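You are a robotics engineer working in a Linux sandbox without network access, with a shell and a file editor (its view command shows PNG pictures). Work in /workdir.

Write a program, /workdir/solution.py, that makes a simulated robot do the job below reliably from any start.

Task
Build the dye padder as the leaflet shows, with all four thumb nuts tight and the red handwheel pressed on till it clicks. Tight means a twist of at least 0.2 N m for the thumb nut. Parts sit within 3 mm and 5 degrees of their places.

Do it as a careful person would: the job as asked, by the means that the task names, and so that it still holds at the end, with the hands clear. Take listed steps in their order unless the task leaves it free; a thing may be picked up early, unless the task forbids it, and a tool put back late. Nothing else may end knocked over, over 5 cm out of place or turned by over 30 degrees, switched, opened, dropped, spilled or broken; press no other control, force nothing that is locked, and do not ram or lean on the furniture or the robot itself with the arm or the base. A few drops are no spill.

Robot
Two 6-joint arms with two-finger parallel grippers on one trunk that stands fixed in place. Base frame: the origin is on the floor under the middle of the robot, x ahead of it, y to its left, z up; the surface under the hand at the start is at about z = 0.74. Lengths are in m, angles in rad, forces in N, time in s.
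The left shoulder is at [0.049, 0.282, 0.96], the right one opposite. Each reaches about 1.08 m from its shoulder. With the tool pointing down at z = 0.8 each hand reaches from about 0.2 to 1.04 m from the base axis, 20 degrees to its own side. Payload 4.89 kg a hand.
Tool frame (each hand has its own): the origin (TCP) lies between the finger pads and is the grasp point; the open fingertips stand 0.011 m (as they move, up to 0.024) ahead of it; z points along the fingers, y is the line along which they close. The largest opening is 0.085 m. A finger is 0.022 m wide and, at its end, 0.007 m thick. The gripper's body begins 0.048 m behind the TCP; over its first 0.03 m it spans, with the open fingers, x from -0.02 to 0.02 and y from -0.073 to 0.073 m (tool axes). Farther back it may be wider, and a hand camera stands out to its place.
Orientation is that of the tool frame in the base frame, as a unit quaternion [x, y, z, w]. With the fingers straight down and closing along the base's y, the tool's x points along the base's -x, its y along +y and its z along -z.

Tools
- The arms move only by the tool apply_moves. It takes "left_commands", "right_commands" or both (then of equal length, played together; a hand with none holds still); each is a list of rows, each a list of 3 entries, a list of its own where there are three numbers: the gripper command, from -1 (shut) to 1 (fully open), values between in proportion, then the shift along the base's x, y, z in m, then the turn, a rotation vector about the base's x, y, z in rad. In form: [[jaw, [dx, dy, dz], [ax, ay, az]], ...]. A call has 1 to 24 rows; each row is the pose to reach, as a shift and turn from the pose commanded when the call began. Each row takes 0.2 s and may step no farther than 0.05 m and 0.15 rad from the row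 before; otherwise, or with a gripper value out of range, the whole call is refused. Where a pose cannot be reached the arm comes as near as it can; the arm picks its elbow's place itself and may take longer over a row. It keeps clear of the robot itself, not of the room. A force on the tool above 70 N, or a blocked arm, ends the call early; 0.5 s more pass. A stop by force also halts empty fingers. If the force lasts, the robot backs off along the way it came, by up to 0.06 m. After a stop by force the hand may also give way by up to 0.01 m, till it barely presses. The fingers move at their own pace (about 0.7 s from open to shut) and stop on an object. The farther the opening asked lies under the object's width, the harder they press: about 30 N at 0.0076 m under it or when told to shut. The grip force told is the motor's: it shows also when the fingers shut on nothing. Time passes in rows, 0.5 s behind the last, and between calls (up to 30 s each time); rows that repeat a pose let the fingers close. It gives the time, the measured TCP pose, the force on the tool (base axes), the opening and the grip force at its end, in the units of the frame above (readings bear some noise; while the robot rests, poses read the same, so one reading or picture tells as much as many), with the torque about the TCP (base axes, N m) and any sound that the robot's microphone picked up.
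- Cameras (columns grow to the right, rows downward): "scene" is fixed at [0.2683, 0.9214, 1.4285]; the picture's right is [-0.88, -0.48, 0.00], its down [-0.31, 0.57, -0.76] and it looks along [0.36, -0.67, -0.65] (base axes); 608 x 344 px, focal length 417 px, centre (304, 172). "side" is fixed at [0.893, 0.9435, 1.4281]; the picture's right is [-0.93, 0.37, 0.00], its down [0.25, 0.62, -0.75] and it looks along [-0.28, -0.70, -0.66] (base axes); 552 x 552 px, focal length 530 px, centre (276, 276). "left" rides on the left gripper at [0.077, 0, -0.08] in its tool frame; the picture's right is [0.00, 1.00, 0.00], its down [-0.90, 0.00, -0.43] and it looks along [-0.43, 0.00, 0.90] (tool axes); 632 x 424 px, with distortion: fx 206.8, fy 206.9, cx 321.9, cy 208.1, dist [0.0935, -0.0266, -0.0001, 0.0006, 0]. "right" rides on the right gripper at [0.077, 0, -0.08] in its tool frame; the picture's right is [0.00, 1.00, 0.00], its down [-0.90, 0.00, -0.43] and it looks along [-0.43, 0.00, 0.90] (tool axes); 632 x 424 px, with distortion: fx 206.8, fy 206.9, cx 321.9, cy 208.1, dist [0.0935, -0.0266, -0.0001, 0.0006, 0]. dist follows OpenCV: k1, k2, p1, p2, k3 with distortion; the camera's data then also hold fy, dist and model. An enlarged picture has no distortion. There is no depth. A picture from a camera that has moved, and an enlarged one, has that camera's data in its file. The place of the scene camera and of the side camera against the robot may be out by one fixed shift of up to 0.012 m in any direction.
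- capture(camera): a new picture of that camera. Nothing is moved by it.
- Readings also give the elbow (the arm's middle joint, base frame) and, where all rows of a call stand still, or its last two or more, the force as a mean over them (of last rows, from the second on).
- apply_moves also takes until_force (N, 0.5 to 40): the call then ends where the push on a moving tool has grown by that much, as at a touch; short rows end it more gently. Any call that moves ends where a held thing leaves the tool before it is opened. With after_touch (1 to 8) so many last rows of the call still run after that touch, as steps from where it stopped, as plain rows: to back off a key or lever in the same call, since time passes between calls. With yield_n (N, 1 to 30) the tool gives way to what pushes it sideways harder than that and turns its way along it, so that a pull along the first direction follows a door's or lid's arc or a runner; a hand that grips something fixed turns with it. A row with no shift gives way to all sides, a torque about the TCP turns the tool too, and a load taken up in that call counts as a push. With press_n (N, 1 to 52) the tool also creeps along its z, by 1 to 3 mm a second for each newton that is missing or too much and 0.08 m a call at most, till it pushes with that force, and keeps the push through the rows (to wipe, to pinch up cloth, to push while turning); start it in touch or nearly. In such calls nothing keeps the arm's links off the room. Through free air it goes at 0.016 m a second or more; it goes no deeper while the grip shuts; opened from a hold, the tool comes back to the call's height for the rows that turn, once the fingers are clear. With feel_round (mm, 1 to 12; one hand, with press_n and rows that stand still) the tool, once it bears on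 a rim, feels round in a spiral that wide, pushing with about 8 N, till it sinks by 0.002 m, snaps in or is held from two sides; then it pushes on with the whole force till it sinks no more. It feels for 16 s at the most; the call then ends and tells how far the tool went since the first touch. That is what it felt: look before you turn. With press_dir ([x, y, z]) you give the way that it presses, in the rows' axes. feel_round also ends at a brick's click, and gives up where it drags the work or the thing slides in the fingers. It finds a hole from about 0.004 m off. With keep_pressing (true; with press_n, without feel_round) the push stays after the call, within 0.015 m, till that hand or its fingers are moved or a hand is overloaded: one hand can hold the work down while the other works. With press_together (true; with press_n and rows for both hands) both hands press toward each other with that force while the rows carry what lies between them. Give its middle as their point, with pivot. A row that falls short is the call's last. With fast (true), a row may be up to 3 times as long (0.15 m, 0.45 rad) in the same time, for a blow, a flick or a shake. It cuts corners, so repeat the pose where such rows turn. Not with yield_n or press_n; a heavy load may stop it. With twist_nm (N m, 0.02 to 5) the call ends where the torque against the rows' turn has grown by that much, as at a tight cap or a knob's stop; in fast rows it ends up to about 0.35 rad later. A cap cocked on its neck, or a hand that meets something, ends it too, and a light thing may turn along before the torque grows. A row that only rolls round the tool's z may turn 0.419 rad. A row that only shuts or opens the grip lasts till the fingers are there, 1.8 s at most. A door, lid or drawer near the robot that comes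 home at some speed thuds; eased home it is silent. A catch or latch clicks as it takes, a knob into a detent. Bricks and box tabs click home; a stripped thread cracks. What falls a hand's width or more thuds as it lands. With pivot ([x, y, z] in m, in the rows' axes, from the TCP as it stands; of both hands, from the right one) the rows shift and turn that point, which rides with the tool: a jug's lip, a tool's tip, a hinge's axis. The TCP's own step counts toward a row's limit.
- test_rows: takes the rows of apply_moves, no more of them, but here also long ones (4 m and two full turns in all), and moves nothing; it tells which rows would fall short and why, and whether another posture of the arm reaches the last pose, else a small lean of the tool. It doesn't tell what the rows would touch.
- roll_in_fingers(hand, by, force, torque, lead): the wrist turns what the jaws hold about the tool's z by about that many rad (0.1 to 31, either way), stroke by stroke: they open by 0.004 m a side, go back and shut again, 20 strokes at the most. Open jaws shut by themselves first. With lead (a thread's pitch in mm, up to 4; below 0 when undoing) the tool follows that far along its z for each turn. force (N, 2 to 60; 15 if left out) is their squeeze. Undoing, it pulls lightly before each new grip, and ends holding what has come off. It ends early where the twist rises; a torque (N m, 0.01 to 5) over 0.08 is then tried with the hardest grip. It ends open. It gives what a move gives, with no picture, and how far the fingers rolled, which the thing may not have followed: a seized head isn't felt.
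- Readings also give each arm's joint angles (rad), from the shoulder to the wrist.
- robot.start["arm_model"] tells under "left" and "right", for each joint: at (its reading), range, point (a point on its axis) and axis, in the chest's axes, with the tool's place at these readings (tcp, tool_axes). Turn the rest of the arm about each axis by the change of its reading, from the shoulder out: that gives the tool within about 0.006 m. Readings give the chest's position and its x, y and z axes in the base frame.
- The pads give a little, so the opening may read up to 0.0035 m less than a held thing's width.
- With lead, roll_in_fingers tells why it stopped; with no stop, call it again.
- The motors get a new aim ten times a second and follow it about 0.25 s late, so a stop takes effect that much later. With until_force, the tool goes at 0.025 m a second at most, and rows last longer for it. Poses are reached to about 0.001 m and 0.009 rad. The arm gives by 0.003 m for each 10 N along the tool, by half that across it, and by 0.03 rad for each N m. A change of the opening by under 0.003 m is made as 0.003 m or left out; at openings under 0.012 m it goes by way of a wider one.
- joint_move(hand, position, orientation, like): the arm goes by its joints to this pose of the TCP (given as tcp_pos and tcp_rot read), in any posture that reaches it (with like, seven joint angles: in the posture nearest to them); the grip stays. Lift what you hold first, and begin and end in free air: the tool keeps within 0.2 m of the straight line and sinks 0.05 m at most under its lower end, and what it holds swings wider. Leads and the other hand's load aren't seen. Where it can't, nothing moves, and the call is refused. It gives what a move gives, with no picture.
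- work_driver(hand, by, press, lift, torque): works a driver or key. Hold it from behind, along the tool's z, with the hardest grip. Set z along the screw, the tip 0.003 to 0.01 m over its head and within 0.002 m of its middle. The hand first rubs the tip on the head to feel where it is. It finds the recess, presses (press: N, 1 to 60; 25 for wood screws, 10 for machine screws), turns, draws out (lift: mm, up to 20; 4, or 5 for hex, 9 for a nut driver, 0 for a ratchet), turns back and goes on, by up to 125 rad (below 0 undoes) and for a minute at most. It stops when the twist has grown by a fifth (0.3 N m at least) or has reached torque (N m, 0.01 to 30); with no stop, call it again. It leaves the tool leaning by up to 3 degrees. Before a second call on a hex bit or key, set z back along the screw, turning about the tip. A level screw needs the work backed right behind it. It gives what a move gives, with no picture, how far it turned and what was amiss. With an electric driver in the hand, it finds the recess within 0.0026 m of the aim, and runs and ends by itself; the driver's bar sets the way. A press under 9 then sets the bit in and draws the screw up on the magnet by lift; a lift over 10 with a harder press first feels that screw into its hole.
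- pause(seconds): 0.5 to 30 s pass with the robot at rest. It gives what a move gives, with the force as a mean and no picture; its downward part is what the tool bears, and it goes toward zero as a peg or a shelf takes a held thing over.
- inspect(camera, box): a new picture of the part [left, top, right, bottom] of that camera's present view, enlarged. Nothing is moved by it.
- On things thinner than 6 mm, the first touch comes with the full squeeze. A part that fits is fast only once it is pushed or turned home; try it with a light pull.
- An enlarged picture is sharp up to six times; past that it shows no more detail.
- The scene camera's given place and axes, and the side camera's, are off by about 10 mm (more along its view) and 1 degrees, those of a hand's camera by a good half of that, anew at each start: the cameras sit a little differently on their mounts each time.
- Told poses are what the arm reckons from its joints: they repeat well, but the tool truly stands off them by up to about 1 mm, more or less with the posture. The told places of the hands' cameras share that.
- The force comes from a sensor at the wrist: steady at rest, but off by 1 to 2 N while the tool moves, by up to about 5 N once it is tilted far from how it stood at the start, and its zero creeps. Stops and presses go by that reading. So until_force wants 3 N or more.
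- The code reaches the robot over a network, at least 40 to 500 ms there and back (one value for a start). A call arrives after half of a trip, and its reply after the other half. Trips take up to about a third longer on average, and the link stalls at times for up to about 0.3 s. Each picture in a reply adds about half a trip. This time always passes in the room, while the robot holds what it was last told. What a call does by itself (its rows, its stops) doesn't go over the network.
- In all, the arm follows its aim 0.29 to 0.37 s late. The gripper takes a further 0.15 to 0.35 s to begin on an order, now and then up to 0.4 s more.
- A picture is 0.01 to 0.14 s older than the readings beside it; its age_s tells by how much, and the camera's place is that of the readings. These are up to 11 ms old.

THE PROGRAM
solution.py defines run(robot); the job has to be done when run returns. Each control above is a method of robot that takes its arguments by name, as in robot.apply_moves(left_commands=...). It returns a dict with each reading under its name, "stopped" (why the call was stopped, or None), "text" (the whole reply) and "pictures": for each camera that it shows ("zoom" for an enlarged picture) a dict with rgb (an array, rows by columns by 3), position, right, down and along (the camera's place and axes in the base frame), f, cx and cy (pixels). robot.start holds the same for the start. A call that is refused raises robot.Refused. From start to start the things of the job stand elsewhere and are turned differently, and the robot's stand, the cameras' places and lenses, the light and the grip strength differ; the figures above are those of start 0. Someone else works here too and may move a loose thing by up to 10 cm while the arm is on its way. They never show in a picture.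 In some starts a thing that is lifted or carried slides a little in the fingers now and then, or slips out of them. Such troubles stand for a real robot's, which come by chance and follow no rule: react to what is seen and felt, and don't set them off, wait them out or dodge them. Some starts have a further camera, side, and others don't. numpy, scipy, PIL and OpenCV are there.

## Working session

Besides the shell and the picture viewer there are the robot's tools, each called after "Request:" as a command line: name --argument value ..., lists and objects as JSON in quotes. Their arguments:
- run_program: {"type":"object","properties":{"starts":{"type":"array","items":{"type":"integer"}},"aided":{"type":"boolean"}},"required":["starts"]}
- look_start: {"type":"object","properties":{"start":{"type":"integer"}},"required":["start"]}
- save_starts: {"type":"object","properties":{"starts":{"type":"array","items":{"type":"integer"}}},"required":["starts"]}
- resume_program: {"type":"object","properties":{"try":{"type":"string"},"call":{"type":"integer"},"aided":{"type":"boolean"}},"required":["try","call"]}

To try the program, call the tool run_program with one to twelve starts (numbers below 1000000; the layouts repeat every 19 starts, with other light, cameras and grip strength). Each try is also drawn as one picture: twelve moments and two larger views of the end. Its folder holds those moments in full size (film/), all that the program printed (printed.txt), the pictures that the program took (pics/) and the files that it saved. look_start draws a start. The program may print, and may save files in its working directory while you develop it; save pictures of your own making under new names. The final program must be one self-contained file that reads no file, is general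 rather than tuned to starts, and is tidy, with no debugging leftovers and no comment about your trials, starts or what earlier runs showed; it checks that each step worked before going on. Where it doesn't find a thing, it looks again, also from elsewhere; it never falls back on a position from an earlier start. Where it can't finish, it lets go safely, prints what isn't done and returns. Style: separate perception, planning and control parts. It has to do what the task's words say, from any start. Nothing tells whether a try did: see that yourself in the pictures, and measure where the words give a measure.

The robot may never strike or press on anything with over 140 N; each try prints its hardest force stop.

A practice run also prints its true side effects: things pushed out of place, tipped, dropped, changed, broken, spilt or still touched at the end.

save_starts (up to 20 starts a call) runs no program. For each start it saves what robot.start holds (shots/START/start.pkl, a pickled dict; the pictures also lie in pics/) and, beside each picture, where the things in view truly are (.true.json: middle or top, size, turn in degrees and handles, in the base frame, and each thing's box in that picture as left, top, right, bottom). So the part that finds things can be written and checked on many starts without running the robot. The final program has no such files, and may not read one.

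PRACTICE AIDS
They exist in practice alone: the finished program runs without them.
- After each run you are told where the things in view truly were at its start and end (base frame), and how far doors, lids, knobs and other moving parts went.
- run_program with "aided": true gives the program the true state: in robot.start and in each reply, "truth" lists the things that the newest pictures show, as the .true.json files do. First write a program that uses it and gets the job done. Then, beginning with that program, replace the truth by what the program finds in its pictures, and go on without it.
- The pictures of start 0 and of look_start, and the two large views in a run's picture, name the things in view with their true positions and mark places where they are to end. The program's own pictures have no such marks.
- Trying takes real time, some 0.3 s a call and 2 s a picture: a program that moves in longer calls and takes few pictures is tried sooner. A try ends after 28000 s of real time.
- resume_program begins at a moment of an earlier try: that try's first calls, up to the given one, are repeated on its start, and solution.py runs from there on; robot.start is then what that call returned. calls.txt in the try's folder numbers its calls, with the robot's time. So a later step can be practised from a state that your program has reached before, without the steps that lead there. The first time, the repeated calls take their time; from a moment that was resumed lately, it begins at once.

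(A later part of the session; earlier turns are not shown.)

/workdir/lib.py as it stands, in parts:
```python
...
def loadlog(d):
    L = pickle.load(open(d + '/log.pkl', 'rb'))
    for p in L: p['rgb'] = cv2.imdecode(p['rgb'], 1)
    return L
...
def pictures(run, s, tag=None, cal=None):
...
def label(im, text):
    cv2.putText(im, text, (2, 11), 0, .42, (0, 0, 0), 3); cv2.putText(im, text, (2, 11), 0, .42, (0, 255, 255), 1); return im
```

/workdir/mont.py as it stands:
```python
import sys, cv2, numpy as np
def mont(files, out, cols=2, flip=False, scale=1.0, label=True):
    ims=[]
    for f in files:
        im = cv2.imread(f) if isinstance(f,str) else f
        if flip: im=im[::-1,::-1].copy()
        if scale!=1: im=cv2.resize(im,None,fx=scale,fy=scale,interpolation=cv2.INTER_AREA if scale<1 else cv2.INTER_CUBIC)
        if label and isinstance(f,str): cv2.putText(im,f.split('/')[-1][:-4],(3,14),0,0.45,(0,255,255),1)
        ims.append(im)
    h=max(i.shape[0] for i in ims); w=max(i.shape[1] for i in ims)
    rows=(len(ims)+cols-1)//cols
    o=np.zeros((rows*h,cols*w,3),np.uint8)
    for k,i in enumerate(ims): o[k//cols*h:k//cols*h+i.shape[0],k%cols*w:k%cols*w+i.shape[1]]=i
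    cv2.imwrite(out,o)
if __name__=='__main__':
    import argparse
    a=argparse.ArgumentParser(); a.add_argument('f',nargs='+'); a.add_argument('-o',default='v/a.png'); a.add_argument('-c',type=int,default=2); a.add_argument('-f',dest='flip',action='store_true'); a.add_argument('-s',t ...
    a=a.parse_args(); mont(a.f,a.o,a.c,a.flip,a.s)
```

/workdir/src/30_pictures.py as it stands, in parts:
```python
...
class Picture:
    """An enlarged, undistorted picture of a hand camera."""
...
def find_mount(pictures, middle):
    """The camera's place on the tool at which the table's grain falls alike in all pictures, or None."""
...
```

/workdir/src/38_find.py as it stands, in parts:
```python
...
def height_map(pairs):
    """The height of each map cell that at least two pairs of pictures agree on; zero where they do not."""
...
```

Request:
run_program --starts '[10,11,12,13,14,15,16,17,18]'

```text
start 10: the program ran to its end; ended at 118 s after 102 calls; force stops 0; side effects: none; picture: runs/009_start10/film.png
truly, at the start (base frame, m): padder base middle [0.628, 0.253, 0.81], turned 85.0 degrees; dye trough middle [0.872, 0.663, 0.76], turned 126.0 degrees; dip bar middle [0.8, 0.459, 0.754], turned 88.0 degrees; bottom bearing block middle [0.819, 0.099, 0.75], turned -127.0 degrees; bottom bearing block middle [0.801, -0.017, 0.766], turned 125.0 degrees; double bearing block middle [0.775, -0.221, 0.767], turned 21.0 degrees; double bearing block middle [0.818, -0.095, 0.768], turned -90.0 degrees; cap bearing block middle [0.868, -0.154, 0.756], turned -93.0 degrees; cap bearing block middle [0.855, -0.219, 0.755], turned 133.0 degrees; black roller middle [0.696, 0.542, 0.77], turned 178.0 degrees; orange roller middle [0.629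, 0.555, 0.77], turned 178.0 degrees; spring buffer middle [0.675, -0.006, 0.758], turned -92.0 degrees; spring buffer middle [0.584, 0.089, 0.749], turned 36.0 degrees; spring buffer middle [0.709, 0.005, 0.758], turned 8.0 degrees; spring buffer middle [0.867, -0.01, 0.758], turned 65.0 degrees; thumb nut middle [0.589, 0.013, 0.748], turned -14.0 degrees
truly, at the end (base frame, m): padder base middle [0.628, 0.253, 0.81], turned 85.0 degrees; dye trough middle [0.872, 0.663, 0.76], turned 126.0 degrees; dip bar middle [0.8, 0.459, 0.754], turned 88.0 degrees; bottom bearing block middle [0.819, 0.099, 0.75], turned -127.0 degrees; bottom bearing block middle [0.801, -0.017, 0.766], turned 125.0 degrees; double bearing block middle [0.775, -0.221, 0.767], turned 21.0 degrees; double bearing block middle [0.818, -0.095, 0.768], turned -90.0 degrees; cap bearing block middle [0.868, -0.154, 0.756], turned -93.0 degrees; cap bearing block middle [0.855, -0.219, 0.755], turned 133.0 degrees; black roller middle [0.696, 0.542, 0.77], turned 178.0 degrees; orange roller middle [0.629, 0.555, 0.77], turned 178.0 degrees; spring buffer middle [0.675, -0.006, 0.758], turned -92.0 degrees; spring buffer middle [0.584, 0.089, 0.749], turned 36.0 degrees; spring buffer middle [0.709, 0.005, 0.758], turned 8.0 degrees; spring buffer middle [0.867, -0.01, 0.758], turned 65.0 degrees; thumb nut middle [0.589, 0.013, 0.748], turned -14.0 degrees

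start 11: the program ran to its end; ended at 151 s after 102 calls; force stops 0; side effects: none; picture: runs/009_start11/film.png
truly, at the start (base frame, m): padder base middle [0.699, 0.279, 0.81], turned -108.0 degrees; dye trough middle [0.86, 0.665, 0.76], turned 1.0 degrees; dip bar middle [0.836, 0.504, 0.754], turned 86.0 degrees; bottom bearing block middle [0.812, 0.11, 0.766], turned -128.0 degrees; bottom bearing block middle [0.727, -0.029, 0.766], turned 176.0 degrees; double bearing block middle [0.789, -0.089, 0.768], turned -178.0 degrees; double bearing block middle [0.883, -0.04, 0.768], turned -98.0 degrees; cap bearing block middle [0.868, -0.095, 0.757], turned -90.0 degrees; cap bearing block middle [0.868, -0.145, 0.757], turned -90.0 degrees; black roller middle [0.734, 0.59, 0.77], turned 176.0 degrees; orange roller middle [0.668, 0.604, 0.77], turned 176.0 degrees; spring buffer middle [0.639, -0.067, 0.75], turned 7.0 degrees; spring buffer middle [0.634, 0.111, 0.749], turned 91.0 degrees; spring buffer middle [0.89, 0.049, 0.758], turned 15.0 degrees; spring buffer middle [0.689, -0.02, 0.758], turned -136.0 degrees; thumb nut middle [0.641, 0.034, 0.75], turned -80.0 degrees
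truly, at the end (base frame, m): padder base middle [0.699, 0.279, 0.81], turned -108.0 degrees; dye trough middle [0.86, 0.665, 0.76], turned 1.0 degrees; dip bar middle [0.836, 0.504, 0.754], turned 86.0 degrees; bottom bearing block middle [0.812, 0.11, 0.766], turned -128.0 degrees; bottom bearing block middle [0.727, -0.029, 0.766], turned 176.0 degrees; double bearing block middle [0.789, -0.089, 0.768], turned -178.0 degrees; double bearing block middle [0.883, -0.04, 0.768], turned -98.0 degrees; cap bearing block middle [0.868, -0.095, 0.757], turned -90.0 degrees; cap bearing block middle [0.868, -0.145, 0.757], turned -90.0 degrees; black roller middle [0.734, 0.59, 0.77], turned 176.0 degrees; orange roller middle [0.668, 0.604, 0.77], turned 176.0 degrees; spring buffer middle [0.639, -0.067, 0.75], turned 7.0 degrees; spring buffer middle [0.634, 0.111, 0.749], turned 91.0 degrees; spring buffer middle [0.89, 0.049, 0.758], turned 15.0 degrees; spring buffer middle [0.689, -0.02, 0.758], turned -136.0 degrees; thumb nut middle [0.641, 0.034, 0.75], turned -80.0 degrees

start 12: the program ran to its end; ended at 137 s after 102 calls; force stops 0; side effects: none; picture: runs/009_start12/film.png
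truly, at the start (base frame, m): padder base middle [0.706, 0.291, 0.81], turned -95.0 degrees; dye trough middle [0.855, 0.639, 0.76], turned 58.0 degrees; dip bar middle [0.791, 0.506, 0.754], turned 90.0 degrees; bottom bearing block middle [0.565, 0.044, 0.75], turned -40.0 degrees; bottom bearing block middle [0.818, 0.055, 0.766], turned -90.0 degrees; double bearing block middle [0.818, 0.005, 0.768], turned -90.0 degrees; double bearing block middle [0.818, -0.045, 0.768], turned -90.0 degrees; cap bearing block middle [0.818, -0.095, 0.757], turned -90.0 degrees; cap bearing block middle [0.805, -0.158, 0.757], turned -78.0 degrees; black roller middle [0.683, 0.585, 0.77], turned -180.0 degrees; orange roller middle [0.616, 0.595, 0.77], turned -180.0 degrees; spring buffer middle [0.574, 0.127, 0.749], turned 78.0 degrees; spring buffer middle [0.801, 0.14, 0.749], turned -5.0 degrees; spring buffer middle [0.606, -0.057, 0.758], turned 75.0 degrees; spring buffer middle [0.732, -0.151, 0.758], turned 17.0 degrees; thumb nut middle [0.687, 0.085, 0.755], turned -165.0 degrees
truly, at the end (base frame, m): padder base middle [0.706, 0.291, 0.81], turned -95.0 degrees; dye trough middle [0.855, 0.639, 0.76], turned 58.0 degrees; dip bar middle [0.791, 0.506, 0.754], turned 90.0 degrees; bottom bearing block middle [0.565, 0.044, 0.75], turned -40.0 degrees; bottom bearing block middle [0.818, 0.055, 0.766], turned -90.0 degrees; double bearing block middle [0.818, 0.005, 0.768], turned -90.0 degrees; double bearing block middle [0.818, -0.045, 0.768], turned -90.0 degrees; cap bearing block middle [0.818, -0.095, 0.757], turned -90.0 degrees; cap bearing block middle [0.805, -0.158, 0.757], turned -78.0 degrees; black roller middle [0.683, 0.585, 0.77],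 turned -180.0 degrees; orange roller middle [0.616, 0.595, 0.77], turned -180.0 degrees; spring buffer middle [0.574, 0.127, 0.749], turned 78.0 degrees; spring buffer middle [0.801, 0.14, 0.749], turned -5.0 degrees; spring buffer middle [0.606, -0.057, 0.758], turned 75.0 degrees; spring buffer middle [0.732, -0.151, 0.758], turned 17.0 degrees; thumb nut middle [0.687, 0.085, 0.755], turned -165.0 degrees

start 13: the program ran to its end; ended at 120 s after 102 calls; force stops 0; side effects: none; picture: runs/009_start13/film.png
truly, at the start (base frame, m): padder base middle [0.567, 0.307, 0.81], turned -32.0 degrees; dye trough middle [0.736, 0.671, 0.76], turned -64.0 degrees; dip bar middle [0.702, 0.504, 0.754], turned 92.0 degrees; bottom bearing block middle [0.716, 0.106, 0.766], turned -89.0 degrees; bottom bearing block middle [0.717, 0.056, 0.766], turned -89.0 degrees; double bearing block middle [0.718, 0.006, 0.768], turned -89.0 degrees; double bearing block middle [0.719, -0.044, 0.768], turned -89.0 degrees; cap bearing block middle [0.718, -0.109, 0.757], turned -69.0 degrees; cap bearing block middle [0.69, -0.182, 0.75], turned -4.0 degrees; black roller middle [0.592, 0.58, 0.77], turned -178.0 degrees; orange roller middle [0.525, 0.589, 0.77], turned -178.0 degrees; spring buffer middle [0.557, 0.064, 0.758], turned 148.0 degrees; spring buffer middle [0.576, -0.005, 0.758], turned -64.0 degrees; spring buffer middle [0.479, 0.072, 0.749], turned 94.0 degrees; spring buffer middle [0.531, -0.011, 0.758], turned 18.0 degrees; thumb nut middle [0.64, 0.08, 0.755], turned -133.0 degrees
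truly, at the end (base frame, m): padder base middle [0.567, 0.307, 0.81], turned -32.0 degrees; dye trough middle [0.736, 0.671, 0.76], turned -64.0 degrees; dip bar middle [0.702, 0.504, 0.754], turned 92.0 degrees; bottom bearing block middle [0.716, 0.106, 0.766], turned -89.0 degrees; bottom bearing block middle [0.717, 0.056, 0.766], turned -89.0 degrees; double bearing block middle [0.718, 0.006, 0.768], turned -89.0 degrees; double bearing block middle [0.719, -0.044, 0.768], turned -89.0 degrees; cap bearing block middle [0.718, -0.109, 0.757], turned -69.0 degrees; cap bearing block middle [0.69, -0.182, 0.75], turned -4.0 degrees; black roller middle [0.592, 0.58, 0.77], turned -178.0 degrees; orange roller middle [0.525, 0.589, 0.77], turned -178.0 degrees; spring buffer middle [0.557, 0.064, 0.758], turned 148.0 degrees; spring buffer middle [0.576, -0.005, 0.758], turned -64.0 degrees; spring buffer middle [0.479, 0.072, 0.749], turned 94.0 degrees; spring buffer middle [0.531, -0.011, 0.758], turned 18.0 degrees; thumb nut middle [0.64, 0.08, 0.755], turned -133.0 degrees

start 14: the program ran to its end; ended at 116 s after 102 calls; force stops 0; side effects: none; picture: runs/009_start14/film.png
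truly, at the start (base frame, m): padder base middle [0.615, 0.289, 0.81], turned 64.0 degrees; dye trough middle [0.733, 0.733, 0.759], turned 105.0 degrees; dip bar middle [0.692, 0.494, 0.754], turned 86.0 degrees; bottom bearing block middle [0.718, 0.105, 0.766], turned -90.0 degrees; bottom bearing block middle [0.718, 0.055, 0.766], turned -90.0 degrees; double bearing block middle [0.718, 0.005, 0.768], turned -90.0 degrees; double bearing block middle [0.718, -0.045, 0.768], turned -90.0 degrees; cap bearing block middle [0.49, 0.105, 0.756], turned 79.0 degrees; cap bearing block middle [0.72, -0.182, 0.75], turned -85.0 degrees; black roller middle [0.59, 0.581, 0.77], turned 176.0 degrees; orange roller middle [0.524, 0.596, 0.77], turned 176.0 degrees; spring buffer middle [0.579, 0.069, 0.758], turned -135.0 degrees; spring buffer middle [0.655, -0.181, 0.749], turned 4.0 degrees; spring buffer middle [0.758, -0.111, 0.758], turned 143.0 degrees; spring buffer middle [0.639, -0.043, 0.758], turned 177.0 degrees; thumb nut middle [0.598, -0.001, 0.755], turned -61.0 degrees
truly, at the end (base frame, m): padder base middle [0.615, 0.289, 0.81], turned 64.0 degrees; dye trough middle [0.733, 0.733, 0.759], turned 105.0 degrees; dip bar middle [0.692, 0.494, 0.754], turned 86.0 degrees; bottom bearing block middle [0.718, 0.105, 0.766], turned -90.0 degrees; bottom bearing block middle [0.718, 0.055, 0.766], turned -90.0 degrees; double bearing block middle [0.718, 0.005, 0.768], turned -90.0 degrees; double bearing block middle [0.718, -0.045, 0.768], turned -90.0 degrees; cap bearing block middle [0.49, 0.105, 0.756], turned 79.0 degrees; cap bearing block middle [0.72, -0.182, 0.75], turned -85.0 degrees; black roller middle [0.59, 0.581, 0.77], turned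 176.0 degrees; orange roller middle [0.524, 0.596, 0.77], turned 176.0 degrees; spring buffer middle [0.579, 0.069, 0.758], turned -135.0 degrees; spring buffer middle [0.655, -0.181, 0.749], turned 4.0 degrees; spring buffer middle [0.758, -0.111, 0.758], turned 143.0 degrees; spring buffer middle [0.639, -0.043, 0.758], turned 177.0 degrees; thumb nut middle [0.598, -0.001, 0.755], turned -61.0 degrees

start 15: the program ran to its end; ended at 124 s after 102 calls; force stops 0; side effects: none; picture: runs/009_start15/film.png
truly, at the start (base frame, m): padder base middle [0.516, 0.275, 0.81], turned 151.0 degrees; dye trough middle [0.764, 0.734, 0.758], turned 126.0 degrees; dip bar middle [0.708, 0.485, 0.754], turned 96.0 degrees; bottom bearing block middle [0.718, 0.09, 0.766], turned -93.0 degrees; bottom bearing block middle [0.716, 0.04, 0.766], turned -93.0 degrees; double bearing block middle [0.713, -0.01, 0.768], turned -93.0 degrees; double bearing block middle [0.711, -0.06, 0.768], turned -93.0 degrees; cap bearing block middle [0.708, -0.11, 0.757], turned -93.0 degrees; cap bearing block middle [0.749, -0.168, 0.757], turned -104.0 degrees; black roller middle [0.592, 0.552, 0.77], turned -174.0 degrees; orange roller middle [0.525, 0.555, 0.77], turned -174.0 degrees; spring buffer middle [0.643, 0.129, 0.749], turned 177.0 degrees; spring buffer middle [0.513, 0.078, 0.758], turned 142.0 degrees; spring buffer middle [0.48, 0.02, 0.749], turned 91.0 degrees; spring buffer middle [0.508, 0.002, 0.758], turned 49.0 degrees; thumb nut middle [0.575, 0.076, 0.755], turned -151.0 degrees
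truly, at the end (base frame, m): padder base middle [0.516, 0.275, 0.81], turned 151.0 degrees; dye trough middle [0.764, 0.734, 0.758], turned 126.0 degrees; dip bar middle [0.708, 0.485, 0.754], turned 96.0 degrees; bottom bearing block middle [0.718, 0.09, 0.766], turned -93.0 degrees; bottom bearing block middle [0.716, 0.04, 0.766], turned -93.0 degrees; double bearing block middle [0.713, -0.01, 0.768], turned -93.0 degrees; double bearing block middle [0.711, -0.06, 0.768], turned -93.0 degrees; cap bearing block middle [0.708, -0.11, 0.757], turned -93.0 degrees; cap bearing block middle [0.749, -0.168, 0.757], turned -104.0 degrees; black roller middle [0.592, 0.552, 0.77], turned -174.0 degrees; orange roller middle [0.525, 0.555, 0.77], turned -174.0 degrees; spring buffer middle [0.643, 0.129, 0.749], turned 177.0 degrees; spring buffer middle [0.513, 0.078, 0.758], turned 142.0 degrees; spring buffer middle [0.48, 0.02, 0.749], turned 91.0 degrees; spring buffer middle [0.508, 0.002, 0.758], turned 49.0 degrees; thumb nut middle [0.575, 0.076, 0.755], turned -151.0 degrees

start 16: the program ran to its end; ended at 134 s after 102 calls; force stops 0; side effects: none; picture: runs/009_start16/film.png
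truly, at the start (base frame, m): padder base middle [0.532, 0.145, 0.81], turned 132.0 degrees; dye trough middle [0.746, 0.561, 0.76], turned 87.0 degrees; dip bar middle [0.7, 0.343, 0.754], turned 90.0 degrees; bottom bearing block middle [0.607, -0.16, 0.766], turned -84.0 degrees; bottom bearing block middle [0.726, -0.094, 0.766], turned -95.0 degrees; double bearing block middle [0.722, -0.144, 0.768], turned -95.0 degrees; double bearing block middle [0.717, -0.194, 0.768], turned -95.0 degrees; cap bearing block middle [0.713, -0.244, 0.757], turned -95.0 degrees; cap bearing block middle [0.725, -0.314, 0.756], turned 46.0 degrees; black roller middle [0.593, 0.423, 0.77], turned 180.0 degrees; orange roller middle [0.526, 0.433, 0.77], turned 180.0 degrees; spring buffer middle [0.572, -0.266, 0.758], turned 125.0 degrees; spring buffer middle [0.502, -0.189, 0.758], turned 143.0 degrees; spring buffer middle [0.578, -0.075, 0.758], turned -118.0 degrees; spring buffer middle [0.77, -0.046, 0.758], turned 171.0 degrees; thumb nut middle [0.647, -0.054, 0.755], turned 103.0 degrees
truly, at the end (base frame, m): padder base middle [0.532, 0.145, 0.81], turned 132.0 degrees; dye trough middle [0.746, 0.561, 0.76], turned 87.0 degrees; dip bar middle [0.7, 0.343, 0.754], turned 90.0 degrees; bottom bearing block middle [0.607, -0.16, 0.766], turned -84.0 degrees; bottom bearing block middle [0.726, -0.094, 0.766], turned -95.0 degrees; double bearing block middle [0.722, -0.144, 0.768], turned -95.0 degrees; double bearing block middle [0.717, -0.194, 0.768], turned -95.0 degrees; cap bearing block middle [0.713, -0.244, 0.757], turned -95.0 degrees; cap bearing block middle [0.725, -0.314, 0.756], turned 46.0 degrees; black roller middle [0.593, 0.423, 0.77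], turned 180.0 degrees; orange roller middle [0.526, 0.433, 0.77], turned 180.0 degrees; spring buffer middle [0.572, -0.266, 0.758], turned 125.0 degrees; spring buffer middle [0.502, -0.189, 0.758], turned 143.0 degrees; spring buffer middle [0.578, -0.075, 0.758], turned -118.0 degrees; spring buffer middle [0.77, -0.046, 0.758], turned 171.0 degrees; thumb nut middle [0.647, -0.054, 0.755], turned 103.0 degrees

start 17: the program ran to its end; ended at 148 s after 102 calls; force stops 0; side effects: none; picture: runs/009_start17/film.png
truly, at the start (base frame, m): padder base middle [0.642, 0.169, 0.81], turned -94.0 degrees; dye trough middle [0.89, 0.591, 0.76], turned -143.0 degrees; dip bar middle [0.859, 0.357, 0.754], turned 92.0 degrees; bottom bearing block middle [0.9, -0.037, 0.766], turned 121.0 degrees; bottom bearing block middle [0.868, -0.095, 0.766], turned -90.0 degrees; double bearing block middle [0.868, -0.145, 0.768], turned -90.0 degrees; double bearing block middle [0.712, -0.05, 0.768], turned -29.0 degrees; cap bearing block middle [0.868, -0.245, 0.757], turned -90.0 degrees; cap bearing block middle [0.845, -0.302, 0.757], turned 131.0 degrees; black roller middle [0.749, 0.431, 0.77], turned -178.0 degrees; orange roller middle [0.681, 0.439, 0.77], turned -178.0 degrees; spring buffer middle [0.766, -0.047, 0.758], turned -81.0 degrees; spring buffer middle [0.792, -0.142, 0.758], turned 71.0 degrees; spring buffer middle [0.649, -0.155, 0.758], turned -34.0 degrees; spring buffer middle [0.625, -0.286, 0.749], turned -94.0 degrees; thumb nut middle [0.821, -0.019, 0.75], turned -30.0 degrees
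truly, at the end (base frame, m): padder base middle [0.642, 0.169, 0.81], turned -94.0 degrees; dye trough middle [0.89, 0.591, 0.76], turned -143.0 degrees; dip bar middle [0.859, 0.357, 0.754], turned 92.0 degrees; bottom bearing block middle [0.9, -0.037, 0.766], turned 121.0 degrees; bottom bearing block middle [0.868, -0.095, 0.766], turned -90.0 degrees; double bearing block middle [0.868, -0.145, 0.768], turned -90.0 degrees; double bearing block middle [0.712, -0.05, 0.768], turned -29.0 degrees; cap bearing block middle [0.868, -0.245, 0.757], turned -90.0 degrees; cap bearing block middle [0.845, -0.302, 0.757], turned 131.0 degrees; black roller middle [0.749, 0.431, 0.77], turned -178.0 degrees; orange roller middle [0.681, 0.439, 0.77], turned -178.0 degrees; spring buffer middle [0.766, -0.047, 0.758], turned -81.0 degrees; spring buffer middle [0.792, -0.142, 0.758], turned 71.0 degrees; spring buffer middle [0.649, -0.155, 0.758], turned -34.0 degrees; spring buffer middle [0.625, -0.286, 0.749], turned -94.0 degrees; thumb nut middle [0.821, -0.019, 0.75], turned -30.0 degrees

start 18: the program ran to its end; ended at 156 s after 102 calls; force stops 0; side effects: none; picture: runs/009_start18/film.png
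truly, at the start (base frame, m): padder base middle [0.615, 0.187, 0.81], turned -147.0 degrees; dye trough middle [0.715, 0.515, 0.76], turned -167.0 degrees; dip bar middle [0.703, 0.388, 0.754], turned 92.0 degrees; bottom bearing block middle [0.743, 0.01, 0.766], turned -81.0 degrees; bottom bearing block middle [0.624, -0.247, 0.766], turned 154.0 degrees; double bearing block middle [0.736, -0.062, 0.768], turned -4.0 degrees; double bearing block middle [0.718, -0.145, 0.768], turned -90.0 degrees; cap bearing block middle [0.77, -0.195, 0.756], turned 89.0 degrees; cap bearing block middle [0.718, -0.245, 0.757], turned -90.0 degrees; black roller middle [0.593, 0.463, 0.77], turned -178.0 degrees; orange roller middle [0.526, 0.471, 0.77], turned -178.0 degrees; spring buffer middle [0.488, -0.213, 0.75], turned 68.0 degrees; spring buffer middle [0.488, -0.037, 0.75], turned 12.0 degrees; spring buffer middle [0.632, -0.051, 0.758], turned 41.0 degrees; spring buffer middle [0.645, 0.045, 0.749], turned 5.0 degrees; thumb nut middle [0.584, -0.027, 0.755], turned 35.0 degrees
truly, at the end (base frame, m): padder base middle [0.615, 0.187, 0.81], turned -147.0 degrees; dye trough middle [0.715, 0.515, 0.76], turned -167.0 degrees; dip bar middle [0.703, 0.388, 0.754], turned 92.0 degrees; bottom bearing block middle [0.743, 0.01, 0.766], turned -81.0 degrees; bottom bearing block middle [0.624, -0.247, 0.766], turned 154.0 degrees; double bearing block middle [0.736, -0.062, 0.768], turned -4.0 degrees; double bearing block middle [0.718, -0.145, 0.768], turned -90.0 degrees; cap bearing block middle [0.77, -0.195, 0.756], turned 89.0 degrees; cap bearing block middle [0.718, -0.245, 0.757], turned -90.0 degrees; black roller middle [0.593, 0.463, 0.77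], turned -178.0 degrees; orange roller middle [0.526, 0.471, 0.77], turned -178.0 degrees; spring buffer middle [0.488, -0.213, 0.75], turned 68.0 degrees; spring buffer middle [0.488, -0.037, 0.75], turned 12.0 degrees; spring buffer middle [0.632, -0.051, 0.758], turned 41.0 degrees; spring buffer middle [0.645, 0.045, 0.749], turned 5.0 degrees; thumb nut middle [0.584, -0.027, 0.755], turned 35.0 degrees
```

```bash
cd /workdir && cat > t9.py <<'EOF'
from lib import *
cal={}
for s in range(10,19):
    L=loadlog(f'runs/009_start{s}')
    for h in ('left','right'):
        cal[s,h]=find_mount([Picture(p,CAMERA_MOUNT,1,0.085) for p in L if p['tag']=='cal' and p['hand']==h],np.array([0.44,0.38 if h=='left' else -0.22]))
        assert cal[s,h] is not None
pickle.dump(cal,open('cal009.pkl','wb'))
ims=[];HH={}
for s in range(19):
    S=pictures('008' if s<10 else '009',s,'survey')
    H=HH[s]=height_map([(a,b) for a,b in zip(S,S[1:]) if abs(a.eye[0]-b.eye[0])<0.01 and abs(a.eye[1]-b.eye[1])<0.12])
    if s in (10,13,16,17):
        v=np.sign(H-0.74)*np.sqrt(abs(H-0.74)/0.2); im=cv2.applyColorMap(np.clip(40+v*215,0,255).astype(np.uint8),cv2.COLORMAP_TURBO); im[H<=0]=128
        ims.append(im[::-1,::-1].copy())
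    if s>=10:
        lab,n=ndimage.label(ndimage.binary_closing(H>0.795,iterations=2)); w=[o[1].stop-o[1].start for o in ndimage.find_objects(lab)]; m=(lab==1+np.argmax(w))&(H>0.795)
        X=np.c_[MAP_POINTS[m][:,:2],H[m]]; A=np.c_[np.ones(len(X)),X[:,1],X[:,2]-0.74]; r=least_squares(lambda c:A@c-X[:,0],[.9,0,.5],loss='cauchy',f_scale=.002)
        ok=abs(r.fun)<.003; print(s,r.x,'ylo/hi',np.percentile(X[ok,1],[.5,99.5]),'top %.3f'%X[ok,2].max(),ok.sum(),len(X))
pickle.dump(HH,open('heights.pkl','wb'))
mont(ims,'v/a.png',2)
EOF
python3 t9.py
```

```text
10 [0.91 0.01 0.57] ylo/hi [0.07 0.49] top 0.872 2557 3153
11 [ 0.96 -0.02  0.59] ylo/hi [0.07 0.48] top 0.842 1436 2146
12 [0.9  0.03 0.58] ylo/hi [0.05 0.47] top 0.873 2679 3360
13 [ 0.79 -0.01  0.57] ylo/hi [0.04 0.46] top 0.942 4198 5341
14 [0.79 0.04 0.58] ylo/hi [0.14 0.56] top 0.935 4251 5362
15 [ 0.82 -0.02  0.57] ylo/hi [0.17 0.6 ] top 0.930 4381 5436
16 [0.81 0.01 0.58] ylo/hi [-0.07  0.35] top 0.929 4101 5236
17 [ 0.96 -0.01  0.58] ylo/hi [-0.09  0.33] top 0.842 1439 2055
18 [ 0.81 -0.04  0.57] ylo/hi [-0.03  0.39] top 0.934 4524 5563
```

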